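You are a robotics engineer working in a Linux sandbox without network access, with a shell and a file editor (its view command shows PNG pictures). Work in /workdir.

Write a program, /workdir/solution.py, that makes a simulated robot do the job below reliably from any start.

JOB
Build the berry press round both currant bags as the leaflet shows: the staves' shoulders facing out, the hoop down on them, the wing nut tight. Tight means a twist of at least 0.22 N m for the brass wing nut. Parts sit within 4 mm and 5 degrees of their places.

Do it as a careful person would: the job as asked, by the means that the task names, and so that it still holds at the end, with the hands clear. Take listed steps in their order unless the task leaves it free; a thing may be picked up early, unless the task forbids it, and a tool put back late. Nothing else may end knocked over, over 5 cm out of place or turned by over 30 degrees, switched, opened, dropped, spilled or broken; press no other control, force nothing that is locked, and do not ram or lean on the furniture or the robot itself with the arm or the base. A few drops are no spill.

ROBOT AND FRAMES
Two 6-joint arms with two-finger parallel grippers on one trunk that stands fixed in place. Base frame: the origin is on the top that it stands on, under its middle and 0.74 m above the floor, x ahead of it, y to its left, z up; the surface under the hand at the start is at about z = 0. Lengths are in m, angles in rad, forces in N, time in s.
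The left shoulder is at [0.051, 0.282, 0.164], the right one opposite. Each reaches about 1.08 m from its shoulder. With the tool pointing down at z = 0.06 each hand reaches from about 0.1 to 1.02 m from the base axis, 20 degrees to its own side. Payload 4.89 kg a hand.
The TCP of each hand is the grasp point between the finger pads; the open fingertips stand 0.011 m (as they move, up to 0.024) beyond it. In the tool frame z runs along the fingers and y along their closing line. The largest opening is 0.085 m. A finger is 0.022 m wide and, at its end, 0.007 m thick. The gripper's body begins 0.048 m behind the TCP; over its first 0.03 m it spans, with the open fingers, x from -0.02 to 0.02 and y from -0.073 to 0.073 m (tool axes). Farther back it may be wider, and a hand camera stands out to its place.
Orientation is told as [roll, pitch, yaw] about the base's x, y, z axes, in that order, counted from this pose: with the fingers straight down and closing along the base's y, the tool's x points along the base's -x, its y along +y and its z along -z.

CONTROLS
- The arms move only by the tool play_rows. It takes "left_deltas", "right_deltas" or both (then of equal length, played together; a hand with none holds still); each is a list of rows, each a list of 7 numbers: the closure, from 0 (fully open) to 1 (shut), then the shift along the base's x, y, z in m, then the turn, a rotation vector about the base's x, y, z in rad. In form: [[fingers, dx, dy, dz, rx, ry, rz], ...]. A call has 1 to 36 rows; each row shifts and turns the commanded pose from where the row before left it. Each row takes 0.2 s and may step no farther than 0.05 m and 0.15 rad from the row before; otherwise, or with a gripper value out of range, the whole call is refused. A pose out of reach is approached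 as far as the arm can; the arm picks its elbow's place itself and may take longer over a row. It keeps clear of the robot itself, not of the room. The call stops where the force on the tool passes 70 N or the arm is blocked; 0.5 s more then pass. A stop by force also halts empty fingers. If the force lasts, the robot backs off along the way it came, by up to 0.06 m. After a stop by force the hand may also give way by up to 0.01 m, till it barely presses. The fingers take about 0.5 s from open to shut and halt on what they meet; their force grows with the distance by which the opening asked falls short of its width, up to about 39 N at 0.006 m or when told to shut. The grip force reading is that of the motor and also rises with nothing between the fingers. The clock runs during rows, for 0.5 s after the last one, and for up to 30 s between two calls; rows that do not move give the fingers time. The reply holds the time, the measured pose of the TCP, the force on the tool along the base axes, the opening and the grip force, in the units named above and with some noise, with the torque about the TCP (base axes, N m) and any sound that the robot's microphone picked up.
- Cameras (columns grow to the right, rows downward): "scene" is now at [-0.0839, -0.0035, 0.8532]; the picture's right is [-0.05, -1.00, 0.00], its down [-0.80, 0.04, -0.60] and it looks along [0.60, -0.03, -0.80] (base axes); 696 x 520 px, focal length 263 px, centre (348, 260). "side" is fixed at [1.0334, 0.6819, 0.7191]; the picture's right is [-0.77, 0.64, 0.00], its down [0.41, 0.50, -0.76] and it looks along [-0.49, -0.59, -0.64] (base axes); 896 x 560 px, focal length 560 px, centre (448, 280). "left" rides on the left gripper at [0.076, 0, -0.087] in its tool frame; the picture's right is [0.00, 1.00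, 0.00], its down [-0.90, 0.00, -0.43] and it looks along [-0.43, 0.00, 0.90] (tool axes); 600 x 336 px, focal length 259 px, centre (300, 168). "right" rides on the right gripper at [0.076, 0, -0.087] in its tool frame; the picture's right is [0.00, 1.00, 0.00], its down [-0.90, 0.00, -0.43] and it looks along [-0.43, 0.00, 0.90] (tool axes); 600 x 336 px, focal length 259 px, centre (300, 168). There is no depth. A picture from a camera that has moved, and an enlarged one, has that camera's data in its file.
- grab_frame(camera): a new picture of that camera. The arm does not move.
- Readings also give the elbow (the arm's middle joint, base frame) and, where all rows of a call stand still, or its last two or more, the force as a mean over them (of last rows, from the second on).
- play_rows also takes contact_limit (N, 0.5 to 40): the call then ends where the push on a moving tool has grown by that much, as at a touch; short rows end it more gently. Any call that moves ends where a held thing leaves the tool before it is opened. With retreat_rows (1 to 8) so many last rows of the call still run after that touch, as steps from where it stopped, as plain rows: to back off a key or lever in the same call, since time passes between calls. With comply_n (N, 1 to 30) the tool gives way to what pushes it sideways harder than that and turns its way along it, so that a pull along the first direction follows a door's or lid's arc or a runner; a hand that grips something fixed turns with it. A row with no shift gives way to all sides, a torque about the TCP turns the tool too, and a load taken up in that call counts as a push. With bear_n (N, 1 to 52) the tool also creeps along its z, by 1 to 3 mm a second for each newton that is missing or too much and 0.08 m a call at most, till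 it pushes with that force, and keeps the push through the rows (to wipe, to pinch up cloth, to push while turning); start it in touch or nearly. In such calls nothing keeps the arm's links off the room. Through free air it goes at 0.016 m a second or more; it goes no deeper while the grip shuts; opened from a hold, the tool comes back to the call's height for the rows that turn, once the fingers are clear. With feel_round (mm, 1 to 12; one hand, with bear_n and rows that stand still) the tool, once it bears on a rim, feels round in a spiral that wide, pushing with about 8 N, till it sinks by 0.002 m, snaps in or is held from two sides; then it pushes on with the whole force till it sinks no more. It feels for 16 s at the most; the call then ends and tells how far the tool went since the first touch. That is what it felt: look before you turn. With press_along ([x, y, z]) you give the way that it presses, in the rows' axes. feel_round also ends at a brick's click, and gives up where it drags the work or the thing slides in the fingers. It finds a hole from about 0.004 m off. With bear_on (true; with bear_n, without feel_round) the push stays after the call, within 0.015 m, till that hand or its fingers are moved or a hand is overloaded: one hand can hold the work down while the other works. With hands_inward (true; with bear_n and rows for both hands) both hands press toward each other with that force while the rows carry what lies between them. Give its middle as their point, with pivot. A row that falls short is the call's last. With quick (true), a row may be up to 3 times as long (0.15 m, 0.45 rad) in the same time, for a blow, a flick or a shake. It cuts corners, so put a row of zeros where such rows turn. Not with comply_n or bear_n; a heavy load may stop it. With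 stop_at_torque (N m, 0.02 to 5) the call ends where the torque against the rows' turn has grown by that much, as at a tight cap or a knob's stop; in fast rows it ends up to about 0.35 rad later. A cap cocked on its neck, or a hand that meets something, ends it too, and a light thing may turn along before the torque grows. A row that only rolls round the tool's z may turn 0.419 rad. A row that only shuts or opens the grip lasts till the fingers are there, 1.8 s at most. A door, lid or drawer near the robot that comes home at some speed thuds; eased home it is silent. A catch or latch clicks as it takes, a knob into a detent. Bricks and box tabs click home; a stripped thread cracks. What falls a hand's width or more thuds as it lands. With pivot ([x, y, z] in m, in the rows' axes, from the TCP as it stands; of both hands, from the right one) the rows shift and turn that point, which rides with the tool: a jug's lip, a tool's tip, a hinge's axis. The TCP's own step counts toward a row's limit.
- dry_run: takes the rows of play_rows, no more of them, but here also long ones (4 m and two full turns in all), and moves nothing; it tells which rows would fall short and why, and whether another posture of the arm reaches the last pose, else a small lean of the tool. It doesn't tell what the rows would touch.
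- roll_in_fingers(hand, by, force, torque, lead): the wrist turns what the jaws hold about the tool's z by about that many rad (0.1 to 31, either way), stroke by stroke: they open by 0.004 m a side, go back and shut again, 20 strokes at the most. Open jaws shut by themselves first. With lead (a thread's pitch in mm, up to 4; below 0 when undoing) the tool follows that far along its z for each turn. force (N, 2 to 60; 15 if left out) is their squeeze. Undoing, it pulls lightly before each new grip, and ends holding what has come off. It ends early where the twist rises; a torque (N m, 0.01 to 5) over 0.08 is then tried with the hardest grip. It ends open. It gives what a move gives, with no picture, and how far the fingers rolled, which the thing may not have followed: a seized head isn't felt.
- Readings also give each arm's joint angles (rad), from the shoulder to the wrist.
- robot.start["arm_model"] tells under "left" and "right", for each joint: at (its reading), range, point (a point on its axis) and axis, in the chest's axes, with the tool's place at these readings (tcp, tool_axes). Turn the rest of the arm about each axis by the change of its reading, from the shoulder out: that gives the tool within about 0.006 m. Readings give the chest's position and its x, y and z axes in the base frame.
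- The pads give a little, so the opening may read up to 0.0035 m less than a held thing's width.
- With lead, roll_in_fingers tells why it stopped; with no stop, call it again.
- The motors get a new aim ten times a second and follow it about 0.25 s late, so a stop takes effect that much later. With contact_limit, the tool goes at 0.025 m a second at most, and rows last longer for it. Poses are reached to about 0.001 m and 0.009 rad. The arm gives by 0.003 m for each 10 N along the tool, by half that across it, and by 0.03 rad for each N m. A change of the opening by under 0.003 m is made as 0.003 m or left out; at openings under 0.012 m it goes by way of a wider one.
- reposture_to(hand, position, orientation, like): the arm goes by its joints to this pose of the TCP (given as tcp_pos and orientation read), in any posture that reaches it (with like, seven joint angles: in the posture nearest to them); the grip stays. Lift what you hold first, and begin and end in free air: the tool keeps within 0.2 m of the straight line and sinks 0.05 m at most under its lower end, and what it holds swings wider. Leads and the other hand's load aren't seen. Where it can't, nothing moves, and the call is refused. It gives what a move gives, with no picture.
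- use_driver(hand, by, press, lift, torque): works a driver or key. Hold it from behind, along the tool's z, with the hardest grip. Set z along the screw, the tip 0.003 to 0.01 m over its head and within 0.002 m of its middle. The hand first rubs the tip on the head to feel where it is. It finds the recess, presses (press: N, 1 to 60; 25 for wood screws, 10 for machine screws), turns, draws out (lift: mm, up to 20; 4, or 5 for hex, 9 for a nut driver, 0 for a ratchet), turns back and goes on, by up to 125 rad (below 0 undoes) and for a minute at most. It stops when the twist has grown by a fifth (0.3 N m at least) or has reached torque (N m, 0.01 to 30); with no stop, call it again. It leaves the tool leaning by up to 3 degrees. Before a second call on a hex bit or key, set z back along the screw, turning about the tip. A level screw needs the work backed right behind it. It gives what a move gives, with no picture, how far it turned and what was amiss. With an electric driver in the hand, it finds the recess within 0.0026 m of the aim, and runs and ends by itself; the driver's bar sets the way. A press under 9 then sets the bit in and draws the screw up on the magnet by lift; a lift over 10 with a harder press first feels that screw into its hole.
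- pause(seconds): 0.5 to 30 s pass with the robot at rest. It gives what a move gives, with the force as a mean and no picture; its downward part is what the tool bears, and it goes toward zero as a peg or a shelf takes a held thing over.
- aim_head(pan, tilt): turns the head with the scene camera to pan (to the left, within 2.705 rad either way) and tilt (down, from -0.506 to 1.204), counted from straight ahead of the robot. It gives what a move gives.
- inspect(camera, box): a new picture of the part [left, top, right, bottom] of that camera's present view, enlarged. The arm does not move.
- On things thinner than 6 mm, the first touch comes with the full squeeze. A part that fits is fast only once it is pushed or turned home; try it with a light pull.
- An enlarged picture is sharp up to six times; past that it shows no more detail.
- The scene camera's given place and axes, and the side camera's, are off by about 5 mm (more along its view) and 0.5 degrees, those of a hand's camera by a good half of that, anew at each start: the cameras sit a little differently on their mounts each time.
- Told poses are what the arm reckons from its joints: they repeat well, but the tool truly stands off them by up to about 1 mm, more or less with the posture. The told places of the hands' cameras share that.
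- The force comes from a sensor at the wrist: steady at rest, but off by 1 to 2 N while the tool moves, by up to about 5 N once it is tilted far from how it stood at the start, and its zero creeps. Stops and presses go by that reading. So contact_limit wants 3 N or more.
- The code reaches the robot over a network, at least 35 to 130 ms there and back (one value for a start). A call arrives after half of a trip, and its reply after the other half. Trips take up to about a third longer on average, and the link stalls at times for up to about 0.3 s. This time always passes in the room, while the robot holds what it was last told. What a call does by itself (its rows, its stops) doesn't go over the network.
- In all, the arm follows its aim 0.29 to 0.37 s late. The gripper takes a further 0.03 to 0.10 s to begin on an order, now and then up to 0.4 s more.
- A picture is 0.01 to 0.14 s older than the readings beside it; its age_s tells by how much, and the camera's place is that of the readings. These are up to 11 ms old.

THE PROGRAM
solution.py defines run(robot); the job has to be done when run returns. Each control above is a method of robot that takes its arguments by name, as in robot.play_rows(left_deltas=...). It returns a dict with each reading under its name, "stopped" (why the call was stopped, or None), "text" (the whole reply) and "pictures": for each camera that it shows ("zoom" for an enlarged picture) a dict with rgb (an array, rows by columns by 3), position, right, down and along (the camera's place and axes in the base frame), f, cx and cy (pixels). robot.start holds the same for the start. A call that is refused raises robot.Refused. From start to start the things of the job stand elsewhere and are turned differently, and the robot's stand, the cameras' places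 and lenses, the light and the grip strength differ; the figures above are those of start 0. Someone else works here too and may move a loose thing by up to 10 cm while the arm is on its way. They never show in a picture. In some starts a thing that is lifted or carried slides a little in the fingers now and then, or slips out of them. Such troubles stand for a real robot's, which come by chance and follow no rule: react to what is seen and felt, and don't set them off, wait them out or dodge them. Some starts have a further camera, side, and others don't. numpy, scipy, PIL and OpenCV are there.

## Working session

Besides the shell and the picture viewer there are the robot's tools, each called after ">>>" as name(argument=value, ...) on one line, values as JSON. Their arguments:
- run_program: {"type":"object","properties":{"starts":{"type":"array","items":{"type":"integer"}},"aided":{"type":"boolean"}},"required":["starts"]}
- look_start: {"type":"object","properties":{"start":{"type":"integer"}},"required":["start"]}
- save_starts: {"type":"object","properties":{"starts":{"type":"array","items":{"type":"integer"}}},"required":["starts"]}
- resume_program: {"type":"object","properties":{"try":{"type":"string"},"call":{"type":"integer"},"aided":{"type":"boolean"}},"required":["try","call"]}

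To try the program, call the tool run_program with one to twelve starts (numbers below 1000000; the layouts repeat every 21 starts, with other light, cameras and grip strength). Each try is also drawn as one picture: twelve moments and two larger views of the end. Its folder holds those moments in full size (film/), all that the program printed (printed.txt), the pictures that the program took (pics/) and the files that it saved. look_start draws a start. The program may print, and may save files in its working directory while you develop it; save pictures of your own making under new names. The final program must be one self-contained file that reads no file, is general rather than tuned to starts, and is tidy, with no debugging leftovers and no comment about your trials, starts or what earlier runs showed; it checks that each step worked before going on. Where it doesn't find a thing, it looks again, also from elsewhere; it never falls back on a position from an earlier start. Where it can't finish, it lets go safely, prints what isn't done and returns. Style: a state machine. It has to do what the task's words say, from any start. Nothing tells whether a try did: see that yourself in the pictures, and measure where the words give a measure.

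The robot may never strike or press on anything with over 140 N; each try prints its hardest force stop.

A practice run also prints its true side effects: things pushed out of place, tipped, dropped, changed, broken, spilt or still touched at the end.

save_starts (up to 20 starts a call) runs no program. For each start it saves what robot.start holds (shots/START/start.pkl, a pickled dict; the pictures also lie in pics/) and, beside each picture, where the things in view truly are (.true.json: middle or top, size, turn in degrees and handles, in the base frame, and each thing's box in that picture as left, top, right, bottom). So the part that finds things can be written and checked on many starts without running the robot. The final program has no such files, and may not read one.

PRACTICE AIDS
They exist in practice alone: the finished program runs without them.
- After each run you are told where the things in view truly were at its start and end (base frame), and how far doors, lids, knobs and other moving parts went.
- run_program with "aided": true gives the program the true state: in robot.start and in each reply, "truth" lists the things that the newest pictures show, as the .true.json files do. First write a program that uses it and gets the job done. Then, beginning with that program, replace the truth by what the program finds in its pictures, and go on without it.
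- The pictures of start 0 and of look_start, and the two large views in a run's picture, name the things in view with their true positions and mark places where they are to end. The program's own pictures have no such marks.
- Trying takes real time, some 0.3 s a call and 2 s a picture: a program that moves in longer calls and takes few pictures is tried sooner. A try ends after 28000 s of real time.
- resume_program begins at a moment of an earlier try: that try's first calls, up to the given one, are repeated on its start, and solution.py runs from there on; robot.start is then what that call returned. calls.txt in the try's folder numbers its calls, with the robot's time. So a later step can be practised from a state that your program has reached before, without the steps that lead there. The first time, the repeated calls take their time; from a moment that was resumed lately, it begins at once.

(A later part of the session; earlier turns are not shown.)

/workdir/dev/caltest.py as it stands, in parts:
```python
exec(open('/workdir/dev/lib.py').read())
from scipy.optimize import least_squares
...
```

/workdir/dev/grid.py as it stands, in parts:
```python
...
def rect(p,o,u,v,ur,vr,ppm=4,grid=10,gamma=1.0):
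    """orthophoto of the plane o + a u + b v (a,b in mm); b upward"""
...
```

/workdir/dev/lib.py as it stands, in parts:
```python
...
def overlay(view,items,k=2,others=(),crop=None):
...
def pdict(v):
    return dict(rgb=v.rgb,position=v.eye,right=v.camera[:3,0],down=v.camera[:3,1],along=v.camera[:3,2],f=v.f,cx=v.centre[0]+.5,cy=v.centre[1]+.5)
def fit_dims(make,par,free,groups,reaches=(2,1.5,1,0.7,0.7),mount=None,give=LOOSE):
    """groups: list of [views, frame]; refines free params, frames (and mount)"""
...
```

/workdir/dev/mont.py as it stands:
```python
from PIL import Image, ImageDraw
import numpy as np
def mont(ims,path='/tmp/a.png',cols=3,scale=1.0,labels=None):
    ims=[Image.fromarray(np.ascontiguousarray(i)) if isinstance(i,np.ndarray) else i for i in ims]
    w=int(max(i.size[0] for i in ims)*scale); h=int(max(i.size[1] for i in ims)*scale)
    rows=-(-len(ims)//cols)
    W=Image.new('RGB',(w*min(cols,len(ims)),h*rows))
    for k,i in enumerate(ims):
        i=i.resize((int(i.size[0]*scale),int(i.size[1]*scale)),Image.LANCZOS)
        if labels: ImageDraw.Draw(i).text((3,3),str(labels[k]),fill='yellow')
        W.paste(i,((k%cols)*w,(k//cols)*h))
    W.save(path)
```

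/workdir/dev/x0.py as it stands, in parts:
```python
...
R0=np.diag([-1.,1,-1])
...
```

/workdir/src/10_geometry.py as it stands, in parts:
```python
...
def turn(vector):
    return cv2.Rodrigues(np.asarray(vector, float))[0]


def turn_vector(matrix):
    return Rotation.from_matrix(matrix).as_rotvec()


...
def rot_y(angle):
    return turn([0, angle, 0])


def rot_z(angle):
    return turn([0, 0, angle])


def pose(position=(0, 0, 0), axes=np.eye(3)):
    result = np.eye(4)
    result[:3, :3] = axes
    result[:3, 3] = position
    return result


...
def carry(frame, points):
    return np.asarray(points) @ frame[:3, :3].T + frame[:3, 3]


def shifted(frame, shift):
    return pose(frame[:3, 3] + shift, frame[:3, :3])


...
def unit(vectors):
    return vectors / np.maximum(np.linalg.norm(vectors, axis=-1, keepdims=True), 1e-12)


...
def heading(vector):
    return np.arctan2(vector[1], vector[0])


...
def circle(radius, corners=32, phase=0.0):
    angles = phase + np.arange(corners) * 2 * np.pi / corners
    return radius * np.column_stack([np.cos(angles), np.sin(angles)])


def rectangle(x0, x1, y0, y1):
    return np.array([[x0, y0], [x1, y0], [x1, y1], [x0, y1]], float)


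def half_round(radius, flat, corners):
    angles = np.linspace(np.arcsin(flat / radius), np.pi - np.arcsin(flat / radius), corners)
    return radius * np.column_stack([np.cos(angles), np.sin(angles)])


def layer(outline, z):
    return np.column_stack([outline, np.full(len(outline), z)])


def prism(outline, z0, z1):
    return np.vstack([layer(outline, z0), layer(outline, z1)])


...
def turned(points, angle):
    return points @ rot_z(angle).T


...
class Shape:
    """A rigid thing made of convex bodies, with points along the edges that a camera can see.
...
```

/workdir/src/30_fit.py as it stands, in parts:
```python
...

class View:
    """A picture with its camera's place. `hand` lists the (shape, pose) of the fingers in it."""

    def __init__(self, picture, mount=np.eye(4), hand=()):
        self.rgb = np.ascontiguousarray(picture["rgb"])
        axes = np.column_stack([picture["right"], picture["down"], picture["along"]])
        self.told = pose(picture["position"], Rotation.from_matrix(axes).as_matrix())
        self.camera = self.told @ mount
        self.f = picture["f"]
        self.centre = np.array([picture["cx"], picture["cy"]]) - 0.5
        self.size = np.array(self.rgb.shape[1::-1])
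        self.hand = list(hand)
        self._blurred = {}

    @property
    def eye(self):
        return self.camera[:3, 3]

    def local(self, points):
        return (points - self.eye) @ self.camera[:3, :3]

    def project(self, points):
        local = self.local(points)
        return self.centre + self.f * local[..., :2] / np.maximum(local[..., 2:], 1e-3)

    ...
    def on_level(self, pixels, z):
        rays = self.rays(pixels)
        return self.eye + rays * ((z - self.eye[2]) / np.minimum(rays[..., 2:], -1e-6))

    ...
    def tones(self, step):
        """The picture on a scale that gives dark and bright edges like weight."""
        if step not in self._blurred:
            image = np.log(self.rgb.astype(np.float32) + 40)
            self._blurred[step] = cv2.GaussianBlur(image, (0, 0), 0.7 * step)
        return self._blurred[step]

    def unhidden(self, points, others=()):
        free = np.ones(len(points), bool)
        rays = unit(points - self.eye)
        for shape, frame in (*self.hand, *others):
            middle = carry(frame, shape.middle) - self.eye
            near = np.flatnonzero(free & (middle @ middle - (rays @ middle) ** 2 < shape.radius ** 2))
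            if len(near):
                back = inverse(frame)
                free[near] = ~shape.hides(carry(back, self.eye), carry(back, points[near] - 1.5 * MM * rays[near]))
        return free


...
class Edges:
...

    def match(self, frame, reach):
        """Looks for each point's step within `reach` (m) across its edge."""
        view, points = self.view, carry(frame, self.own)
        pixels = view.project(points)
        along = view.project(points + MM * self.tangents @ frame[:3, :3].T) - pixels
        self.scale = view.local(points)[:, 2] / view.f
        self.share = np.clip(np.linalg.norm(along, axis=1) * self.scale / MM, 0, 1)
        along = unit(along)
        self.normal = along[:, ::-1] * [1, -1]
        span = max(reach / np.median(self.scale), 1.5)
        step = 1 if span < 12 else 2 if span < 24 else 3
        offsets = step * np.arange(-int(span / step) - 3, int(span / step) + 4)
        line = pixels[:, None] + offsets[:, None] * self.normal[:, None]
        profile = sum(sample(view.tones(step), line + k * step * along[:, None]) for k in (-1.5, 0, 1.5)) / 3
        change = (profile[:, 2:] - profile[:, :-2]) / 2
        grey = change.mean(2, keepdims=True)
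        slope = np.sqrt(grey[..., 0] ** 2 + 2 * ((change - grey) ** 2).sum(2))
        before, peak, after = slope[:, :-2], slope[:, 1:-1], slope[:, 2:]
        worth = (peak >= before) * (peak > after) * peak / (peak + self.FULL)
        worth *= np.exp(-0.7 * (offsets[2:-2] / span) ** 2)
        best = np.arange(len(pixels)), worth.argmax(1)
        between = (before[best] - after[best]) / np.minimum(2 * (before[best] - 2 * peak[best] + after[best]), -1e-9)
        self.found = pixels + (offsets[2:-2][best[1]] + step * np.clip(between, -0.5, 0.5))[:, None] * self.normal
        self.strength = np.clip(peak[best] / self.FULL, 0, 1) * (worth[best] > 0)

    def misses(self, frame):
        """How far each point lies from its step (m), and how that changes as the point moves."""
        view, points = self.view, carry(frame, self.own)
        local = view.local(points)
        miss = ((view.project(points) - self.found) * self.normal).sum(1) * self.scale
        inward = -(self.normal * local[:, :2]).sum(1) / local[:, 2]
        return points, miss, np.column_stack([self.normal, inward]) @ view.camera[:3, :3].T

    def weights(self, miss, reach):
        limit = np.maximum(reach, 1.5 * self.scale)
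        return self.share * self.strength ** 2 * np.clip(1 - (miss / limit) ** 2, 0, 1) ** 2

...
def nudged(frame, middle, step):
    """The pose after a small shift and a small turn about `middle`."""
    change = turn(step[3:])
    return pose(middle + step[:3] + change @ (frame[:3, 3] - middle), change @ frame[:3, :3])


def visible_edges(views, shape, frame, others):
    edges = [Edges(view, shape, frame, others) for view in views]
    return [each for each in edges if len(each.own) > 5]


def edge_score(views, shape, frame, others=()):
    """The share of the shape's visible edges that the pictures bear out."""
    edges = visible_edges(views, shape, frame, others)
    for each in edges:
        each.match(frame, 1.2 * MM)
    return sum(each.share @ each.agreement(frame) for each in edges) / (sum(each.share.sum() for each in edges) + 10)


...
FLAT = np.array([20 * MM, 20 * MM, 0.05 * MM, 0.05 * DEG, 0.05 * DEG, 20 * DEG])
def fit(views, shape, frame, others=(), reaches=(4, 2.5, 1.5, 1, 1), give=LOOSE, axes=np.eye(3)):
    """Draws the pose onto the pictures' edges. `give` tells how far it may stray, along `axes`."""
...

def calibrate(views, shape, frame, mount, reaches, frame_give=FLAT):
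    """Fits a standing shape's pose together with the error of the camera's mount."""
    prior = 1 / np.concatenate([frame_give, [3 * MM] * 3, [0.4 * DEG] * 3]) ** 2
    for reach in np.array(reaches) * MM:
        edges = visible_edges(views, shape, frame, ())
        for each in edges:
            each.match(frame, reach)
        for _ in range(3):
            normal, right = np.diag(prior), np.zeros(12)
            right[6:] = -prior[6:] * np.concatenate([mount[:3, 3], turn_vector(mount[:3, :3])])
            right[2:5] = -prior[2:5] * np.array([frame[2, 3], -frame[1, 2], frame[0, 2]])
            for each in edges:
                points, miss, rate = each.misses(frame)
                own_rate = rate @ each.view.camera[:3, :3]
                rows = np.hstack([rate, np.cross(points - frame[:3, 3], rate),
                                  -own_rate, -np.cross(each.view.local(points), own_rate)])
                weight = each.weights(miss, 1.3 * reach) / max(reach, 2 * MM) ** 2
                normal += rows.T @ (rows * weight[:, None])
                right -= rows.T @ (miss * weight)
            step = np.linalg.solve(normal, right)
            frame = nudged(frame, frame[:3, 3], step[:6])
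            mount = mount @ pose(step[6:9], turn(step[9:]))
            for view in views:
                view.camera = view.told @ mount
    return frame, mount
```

```bash
cd /workdir && cat > dev/basemake.py <<'E'
def make(p):
    dec=lambda a: circle(a/np.cos(18*DEG),10,18*DEG)
    rims=[layer(circle(p['ro'],64),p['zr']),layer(circle(p['ri'],64),p['zr']),layer(dec(p['do']),p['zt']),layer(dec(p['di']),p['zt'])]
    rims+=[turned(layer(rectangle(p['s0'],p['s1'],-p['sw'],p['sw']),p['zt']),k*36*DEG) for k in range(10)]
    sp=np.vstack([prism(circle(p['rs'],16),40,p['zs']-2),layer(circle(p['rs2'],16),p['zs'])])
    return dict(bodies=[sp],rims=rims)
par0={'ro': 108, 'ri': 104, 'zr': 40, 'do': 80.4, 'di': 53.9, 'zt': 46, 's0': 57.7, 's1': 76.2, 'sw': 15.2, 'rs': 7, 'rs2': 5, 'zs': 197.0}
E
python3 - <<'E'
exec(open('/workdir/dev/lib.py').read()); exec(open('/workdir/dev/basemake.py').read())
S=pickle.load(open('/workdir/dev/S6.pkl','rb'))
V=[View(S[k]) for k in S if k[:4] in('base','sock')]
sh=Shape(**make(par0)); F=pose([0.499,0.034,0],rot_z(85*DEG))
for v in V:
    best=max(((edge_score([v],sh,f),i,f) for i,f in enumerate([fit([v],sh,shifted(F,[dx,dy,0]),reaches=(3,2,1.5,1)) for dx in (-.008,-.004,0,.004,.008) for dy in (-.008,-.004,0,.004,.008)])),key=lambda t:t[0])
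    f=best[2]; d=v.camera[:3,:3].T@(carry(f,[0,0,.046])-carry(F,[0,0,.046]))
    print(round(best[0],2),(d/MM).round(2),(v.camera[:3,:3].T@turn_vector(f[:3,:3]@F[:3,:3].T)/DEG).round(2))
mont([overlay(V[i],[(sh,F)],k=1.5) for i in (0,1)],cols=2)
E
```

```text
0.86 [-2.74  3.8  -0.86] [-0.17  0.02 -0.51]
0.95 [-2.96  3.89 -0.49] [-0.16 -0.01 -0.55]
0.76 [-2.76  4.02 -0.31] [ 0.16  0.14 -0.52]
0.85 [-2.78  2.47 -0.78] [-0.15 -0.08 -0.54]
0.64 [-2.72  2.84 -0.42] [ 0.16  0.35 -0.29]
0.92 [-2.89  3.55 -1.8 ] [ 0.03  0.15 -0.45]
0.77 [-1.56  3.12 -0.71] [-0.26  0.36 -0.47]
0.82 [-2.91  3.08 -1.16] [-0.11 -0.05 -0.5 ]
0.87 [-1.55  4.34 -0.81] [ 0.    0.11 -0.49]
```

View /tmp/a.png

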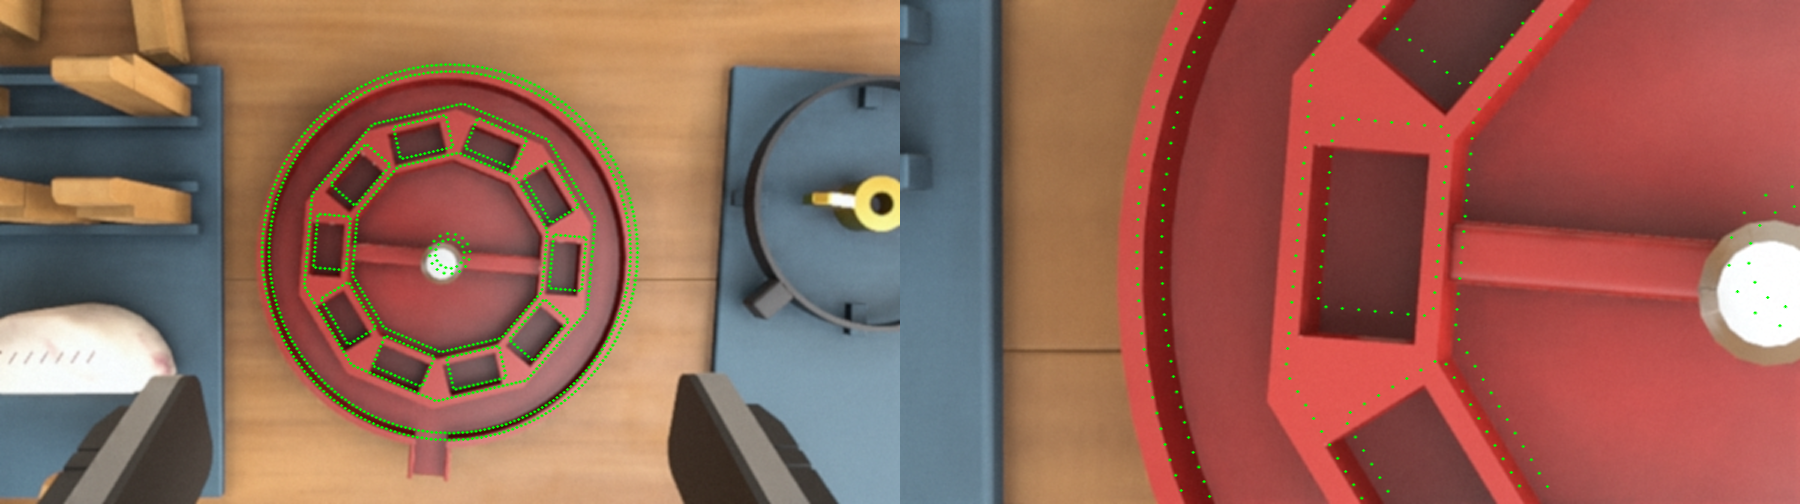

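```bash
cd /workdir && df -h /workdir | tail -1 && python3 - <<'E'
import re
s=open('src/30_fit.py').read()
s=s.replace('''        self._blurred = {}
''','''        self._blurred, self._responses = {}, {}
''')
s=s.replace('''    def unhidden(self''','''    def responses(self, spread):
        """For eight edge directions: how well an edge near each pixel runs that way (0 to 255)."""
        if spread not in self._responses:
            step = 1 if spread < 4 else 2
            slopes = [cv2.Sobel(self.tones(step), cv2.CV_32F, *order, scale=step / 8) for order in ((1, 0), (0, 1))]
            across, down = (cv2.transform(slope, CONTRAST) for slope in slopes)
            xx, xy, yy = (np.einsum("ijk,ijk->ij", a, b) for a, b in ((across, across), (across, down), (down, down)))
            along = [np.sqrt(np.abs(xx * c * c + xy * (2 * c * s) + yy * s * s)) for c, s in circle(1, 16)[:8].tolist()]
            disc = cv2.getStructuringElement(cv2.MORPH_ELLIPSE, (2 * spread + 1,) * 2)
            clear = [np.maximum(along[k] - 1.5 * along[k - 4], 0) for k in range(8)]
            self._responses[spread] = np.stack([cv2.dilate((255 * c / (c + 0.02)).astype(np.uint8), disc) for c in clear])
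        return self._responses[spread]

    def unhidden(self''')
s=s.replace('''class View:''','''CONTRAST = np.vstack([np.full(3, 1 / 3), np.sqrt(2) * (np.eye(3) - 1 / 3)]).astype(np.float32)


class View:''')
s=s.replace('''        change = (profile[:, 2:] - profile[:, :-2]) / 2
        grey = change.mean(2, keepdims=True)
        slope = np.sqrt(grey[..., 0] ** 2 + 2 * ((change - grey) ** 2).sum(2))
''','''        slope = np.linalg.norm((profile[:, 2:] - profile[:, :-2]) @ CONTRAST.T, axis=2) / 2
''')
s=s.replace('''    def match(self, frame, reach):
        """Looks for each point's step within `reach` (m) across its edge."""
        view, points = self.view, carry(frame, self.own)
        pixels = view.project(points)
        along = view.project(points + MM * self.tangents @ frame[:3, :3].T) - pixels
        self.scale = view.local(points)[:, 2] / view.f
        self.share = np.clip(np.linalg.norm(along, axis=1) * self.scale / MM, 0, 1)
        along = unit(along)
        self.normal = along[:, ::-1] * [1, -1]
''','''    def _project(self, frame):
        points = carry(frame, self.own)
        pixels = self.view.project(points)
        along = self.view.project(points + MM * self.tangents @ frame[:3, :3].T) - pixels
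        self.scale = self.view.local(points)[:, 2] / self.view.f
        self.share = np.clip(np.linalg.norm(along, axis=1) * self.scale / MM, 0, 1)
        self.normal = unit(along)[:, ::-1] * [1, -1]
        return points, pixels, unit(along)

    def sweep(self, frame, shifts, slack, most=120):
        """The summed edge response for each of many shifts of the pose, and the most it could be."""
        points = self._project(frame)[0]
        every = len(points) // most + 1
        maps = self.view.responses(int(np.clip(round(slack / np.median(self.scale)), 0, 6)))
        way = np.round(heading(self.normal[::every].T) * 8 / np.pi).astype(int) % 8
        pixels = np.clip(self.view.project(points[::every] + shifts[:, None]) + 0.5, 0, self.view.size - 1).astype(int)
        share = self.share[::every] * every
        return maps[way, pixels[..., 1], pixels[..., 0]] @ share / 255, share.sum()

    def match(self, frame, reach):
        """Looks for each point's step within `reach` (m) across its edge."""
        view, (_, pixels, along) = self.view, self._project(frame)
''')
s=s.replace('''LOOSE =''','''def square_grid(reach, step, axes=np.eye(3)):
    ticks = step * np.arange(-round(reach / step), round(reach / step) + 1)
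    return np.array(list(itertools.product(ticks, ticks))) @ axes[:, :2].T


def slide(views, shape, frame, shifts, slack, others=()):
    """Tries the pose at each shift. Gives the best one's score and pose."""
    total, most = np.zeros(len(shifts)), 10.0
    for edges in visible_edges(views, shape, frame, others):
        response, share = edges.sweep(frame, shifts, slack)
        total, most = total + response, most + share
    return total.max() / most, shifted(frame, shifts[total.argmax()])


LOOSE =''')
a=s.index('def calibrate')
s=s[:a]+'''def calibrate(views, shape, frame, others=()):
    """Fits the pose of a shape that stands level together with the error of the camera's mount."""
    prior = 1 / np.concatenate([FLAT, [3 * MM] * 3, [0.4 * DEG] * 3]) ** 2
    mount = np.eye(4)
    for view in views:
        view.camera = view.told
    for coarse, reach in ((18, 2), (6, 1.5), (0, 1.5), (0, 1), (0, 1)):
        edges = visible_edges(views, shape, frame, others)
        for each in edges:
            shifts = square_grid(coarse * MM, MM, each.view.camera[:3, :3])
            each.match(slide([each.view], shape, frame, shifts, 0.7 * MM, others)[1] if coarse else frame, reach * MM)
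        for _ in range(3):
            normal, right = np.diag(prior), np.zeros(12)
            right[6:] = -prior[6:] * np.concatenate([mount[:3, 3], turn_vector(mount[:3, :3])])
            for each in edges:
                points, miss, rate = each.misses(frame)
                own_rate = rate @ each.view.camera[:3, :3]
                rows = np.hstack([rate, np.cross(points - frame[:3, 3], rate),
                                  -own_rate, -np.cross(each.view.local(points), own_rate)])
                weight = each.weights(miss, 1.5 * (reach + coarse) * MM) / (2 * MM) ** 2
                normal += rows.T @ (rows * weight[:, None])
                right -= rows.T @ (miss * weight)
            step = np.linalg.solve(normal, right)
            frame = nudged(frame, frame[:3, 3], step[:6] * [1, 1, 0, 0, 0, 1])
            mount = mount @ pose(step[6:9], turn(step[9:]))
            for view in views:
                view.camera = view.told @ mount
    return frame, mount
'''
open('src/30_fit.py','w').write(s)
E
python3 - <<'E'
exec(open('/workdir/dev/lib.py').read()); exec(open('/workdir/dev/basemake.py').read())
S=pickle.load(open('/workdir/dev/S6.pkl','rb'))
G=FLAT*[1,1,.01,.01,.01,1]
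V=[View(S[k]) for k in S if k[:4] in('base','sock')]
sh=Shape(**make(par0)); t=time.time()
F,m=calibrate(V,sh,pose([0.497,0.036,0],rot_z(86*DEG)))
print(time.time()-t,F[:3,3],m[:3,3],turn_vector(m[:3,:3])/DEG,[round(edge_score([v],sh,F),2) for v in V])
g=[[V,F]]
par,m=fit_dims(make,par0,[k for k in par0 if k not in('zs',)],g,reaches=(1.5,1,0.8),mount=m,give=G)
print(F[:3,3],m[:3,3],turn_vector(m[:3,:3])/DEG)
pickle.dump((g[0][1],m),open('/workdir/dev/cal2.pkl','wb'))
ims=[]
def make(p):
    t,w=p['t'],p['w']
    body=np.vstack([layer(rectangle(-t+p['c'],t-p['c'],-w+p['c'],w-p['c']),0),box(-t,t,-w,w,p['ch'],p['sh'])])
    tong=np.vstack([box(-t,p['tx'],-w,w,p['sh'],p['z1']),layer(rectangle(p['a0'],p['a1'],-p['aw'],p['aw']),p['h'])])
    return dict(bodies=[body,tong])
par=dict(t=9,w=15,c=1.5,ch=3,sh=74,tx=3,z1=91,a0=-7.5,a1=0,aw=14,h=96)
def lying(v,foot,tip,z,Rroll):
    a=v.on_level(foot,z); b=v.on_level(tip,z); d=unit(b-a); c=(a+b)/2; c[2]=z/2
    R=rot_z(heading(d))@rot_y(np.pi/2)@rot_z(Rroll)
    return pose(c-R[:,2]*0.048,R)
V1=[View(S[f'flat{i}'],m) for i in range(5)]; V2=[View(S[f'edge{i}'],m) for i in (0,4)]; V3=[View(S[f'up{i}'],m) for i in range(5)]
sh=Shape(**make(par))
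g=[[V1,lying(V1[0],[388,110],[200,248],.018,np.pi)],[V2,lying(V2[0],[306,300],[266,61],.03,-np.pi/2)],[V3,pose([0.617,-0.147,0.008],rot_z(-19*DEG))]]
for x in g:
    x[1]=fit(x[0],sh,x[1]); print(edge_score(x[0],sh,x[1]),carry(x[1],sh.middle))
par,_=fit_dims(make,par,list(par),g,reaches=(2,1.5,1,1,.8))
f=g[0][1]; ims.append(rect(pdict(V1[0]),carry(f,[.009,0,0]),f[:3,2],f[:3,1],(-5,100),(-18,18),8,grid=5))
f=g[1][1]; ims.append(rect(pdict(V2[0]),carry(f,[0,-.015*np.sign(-f[2,1]),0]),f[:3,2],f[:3,0],(-5,100),(-18,18),8,grid=5))
def make(p): return dict(bodies=[box(-p['l'],p['l'],-p['w'],p['w'],0,p['t']),prism(circle(p['r'],32),p['t'],p['h'])],rims=[layer(circle(p['ri'],24),p['h'])])
par=dict(l=43,w=18,t=6,r=16,h=18,ri=7.8)
V=[View(S[f'plate{i}'],m) for i in range(5)]
sh=Shape(**make(par))
g=[[V,slide(V,sh,pose([0.6376,-0.2732,0.008],rot_z(0)),square_grid(.01,.001),.001)[1]]]
par,_=fit_dims(make,par,list(par),g,reaches=(3,2,1.5,1,1),give=G); print(g[0][1][:3,3])
ims.append(overlay(V[3],[(Shape(**make(par)),g[0][1])],k=1.3,crop=(500,288)))
def make(p):
    return dict(bodies=[np.vstack([layer(half_round(p['R0'],p['f0'],13),0),prism(half_round(p['R'],p['fl'],13),p['z0'],p['z1']),layer(half_round(p['R2'],p['f2'],13),p['h'])])])
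par=dict(R0=47,f0=9.5,R=51.5,fl=7.5,z0=6,z1=62,R2=48,f2=8,h=70)
V=[View(S[f'bag{i}'],m) for i in range(5)]
sh=Shape(**make(par))
R=rot_z(9*DEG); f=pose(np.array([0.574,-0.346,0.008])-R[:,1]*0.0295,R)
g=[[V,fit(V,sh,f,give=FLAT)]]
par,_=fit_dims(make,par,[k for k in par if k!='fl'],g,reaches=(3,2,1.5,1,1),give=G); print(carry(g[0][1],sh.middle),edge_score(V,Shape(**make(par)),g[0][1]))
f=g[0][1]; ims.append(rect(pdict(V[2]),carry(f,[0,.0075,0]),f[:3,0],f[:3,2],(-60,60),(-5,80),3.4,grid=10))
mont(ims,cols=2)
E
```

```text
/dev/vda        252G  1.7G   80G   3% /
0.349606990814209 [0.4997 0.0333 0.    ] [ 0.0019 -0.0031  0.0005] [0.0383 0.0298 0.0682] [np.float64(0.84), np.float64(0.89), np.float64(0.75), np.float64(0.84), np.float64(0.63), np.float64(0.6), np.float64(0.74), np.float64(0.8), np.float64(0.85)]
rms 0.215 {'ro': 107.76, 'ri': 103.16, 'zr': 40.57, 'do': 80.4, 'di': 53.49, 'zt': 46.97, 's0': 57.97, 's1': 75.49, 'sw': 14.65, 'rs': 6.99, 'rs2': 5.29, 'zs': 197.0}
[0.4997 0.0333 0.    ] [ 0.0018 -0.0023  0.0018] [0.1207 0.0368 0.1119]
0.8006562163428392 [ 0.5292 -0.4555  0.0102]
0.8114941718698968 [ 0.3302 -0.1448  0.0157]
0.8237600199743219 [ 0.6176 -0.1473  0.0568]
rms 0.177 {'t': 9.03, 'w': 14.92, 'c': 1.93, 'ch': 1.91, 'sh': 73.54, 'tx': 3.09, 'z1': 90.6, 'a0': -7.3, 'a1': 0.26, 'aw': 14.04, 'h': 95.6}
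rms 0.265 {'l': 42.56, 'w': 17.73, 't': 6.77, 'r': 15.9, 'h': 19.03, 'ri': 7.42}
[ 0.6368 -0.2733  0.008 ]
rms 0.251 {'R0': 46.96, 'f0': 11.21, 'R': 51.08, 'fl': 7.5, 'z0': 8.33, 'z1': 59.27, 'R2': 49.7, 'f2': 8.51, 'h': 69.27}
[ 0.5744 -0.3465  0.043 ] 0.6875650568945569
```

View /tmp/a.png

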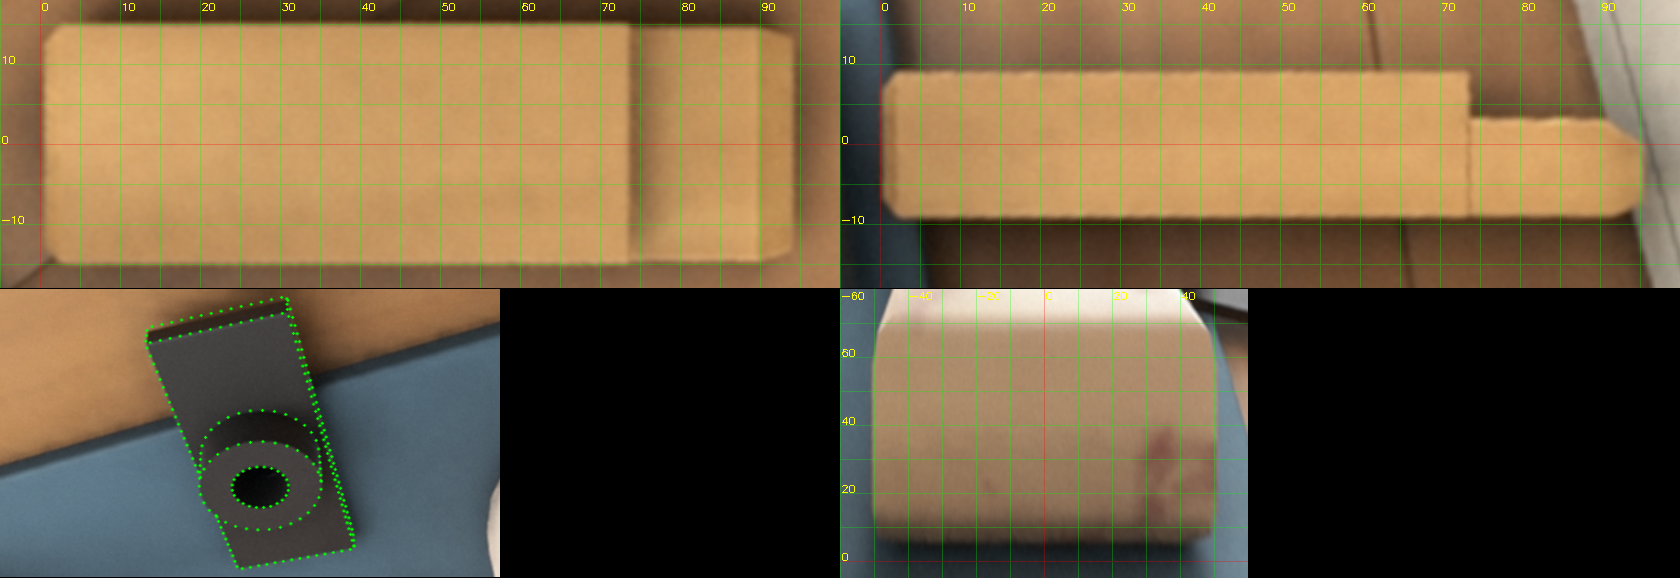

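```bash
cd /workdir; ls -la . src dev runs
```

```text
.:
total 40
drwxr-xr-x  8 agent agent 4096 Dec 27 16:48 .
drwxr-xr-x 22 root  root  4096 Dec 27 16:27 ..
drwxr-xr-x  2 agent agent 4096 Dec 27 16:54 dev
drwxr-xr-x  2 agent agent 4096 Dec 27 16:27 pics
drwxr-xr-x  7 agent agent 4096 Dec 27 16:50 runs
drwxr-xr-x 22 agent agent 4096 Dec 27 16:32 shots
-rw-r--r--  1 agent agent 3468 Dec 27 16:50 solution.py
drwxr-xr-x  2 agent agent 4096 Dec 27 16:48 src
drwxr-xr-x  3 agent agent 4096 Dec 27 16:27 start0

dev:
total 55020
drwxr-xr-x 2 agent agent     4096 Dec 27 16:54 .
drwxr-xr-x 8 agent agent     4096 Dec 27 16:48 ..
-rw-r--r-- 1 agent agent 23607390 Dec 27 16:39 S4.pkl
-rw-r--r-- 1 agent agent 12713725 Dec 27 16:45 S5.pkl
-rw-r--r-- 1 agent agent 19975726 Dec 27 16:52 S6.pkl
-rw-r--r-- 1 agent agent      581 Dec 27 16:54 basemake.py
-rw-r--r-- 1 agent agent      474 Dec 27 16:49 cal0.pkl
-rw-r--r-- 1 agent agent      440 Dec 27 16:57 cal2.pkl
-rw-r--r-- 1 agent agent     2532 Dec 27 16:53 caltest.py
-rw-r--r-- 1 agent agent     1319 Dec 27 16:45 grid.py
-rw-r--r-- 1 agent agent     2779 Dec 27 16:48 lib.py
-rw-r--r-- 1 agent agent      629 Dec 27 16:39 mont.py
-rw-r--r-- 1 agent agent     1725 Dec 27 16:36 x0.py

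runs:
total 28
drwxr-xr-x 7 agent agent 4096 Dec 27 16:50 .
drwxr-xr-x 8 agent agent 4096 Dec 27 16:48 ..
drwxr-xr-x 4 agent agent 4096 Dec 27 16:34 002_start0
drwxr-xr-x 4 agent agent 4096 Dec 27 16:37 003_start0
drwxr-xr-x 4 agent agent 4096 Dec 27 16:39 004_start0
drwxr-xr-x 4 agent agent 4096 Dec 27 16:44 005_start0
drwxr-xr-x 4 agent agent 4096 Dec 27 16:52 006_start2

src:
total 32
drwxr-xr-x 2 agent agent  4096 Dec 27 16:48 .
drwxr-xr-x 8 agent agent  4096 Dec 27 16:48 ..
-rw-r--r-- 1 agent agent  9103 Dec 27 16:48 10_geometry.py
-rw-r--r-- 1 agent agent 11947 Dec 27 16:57 30_fit.py
```

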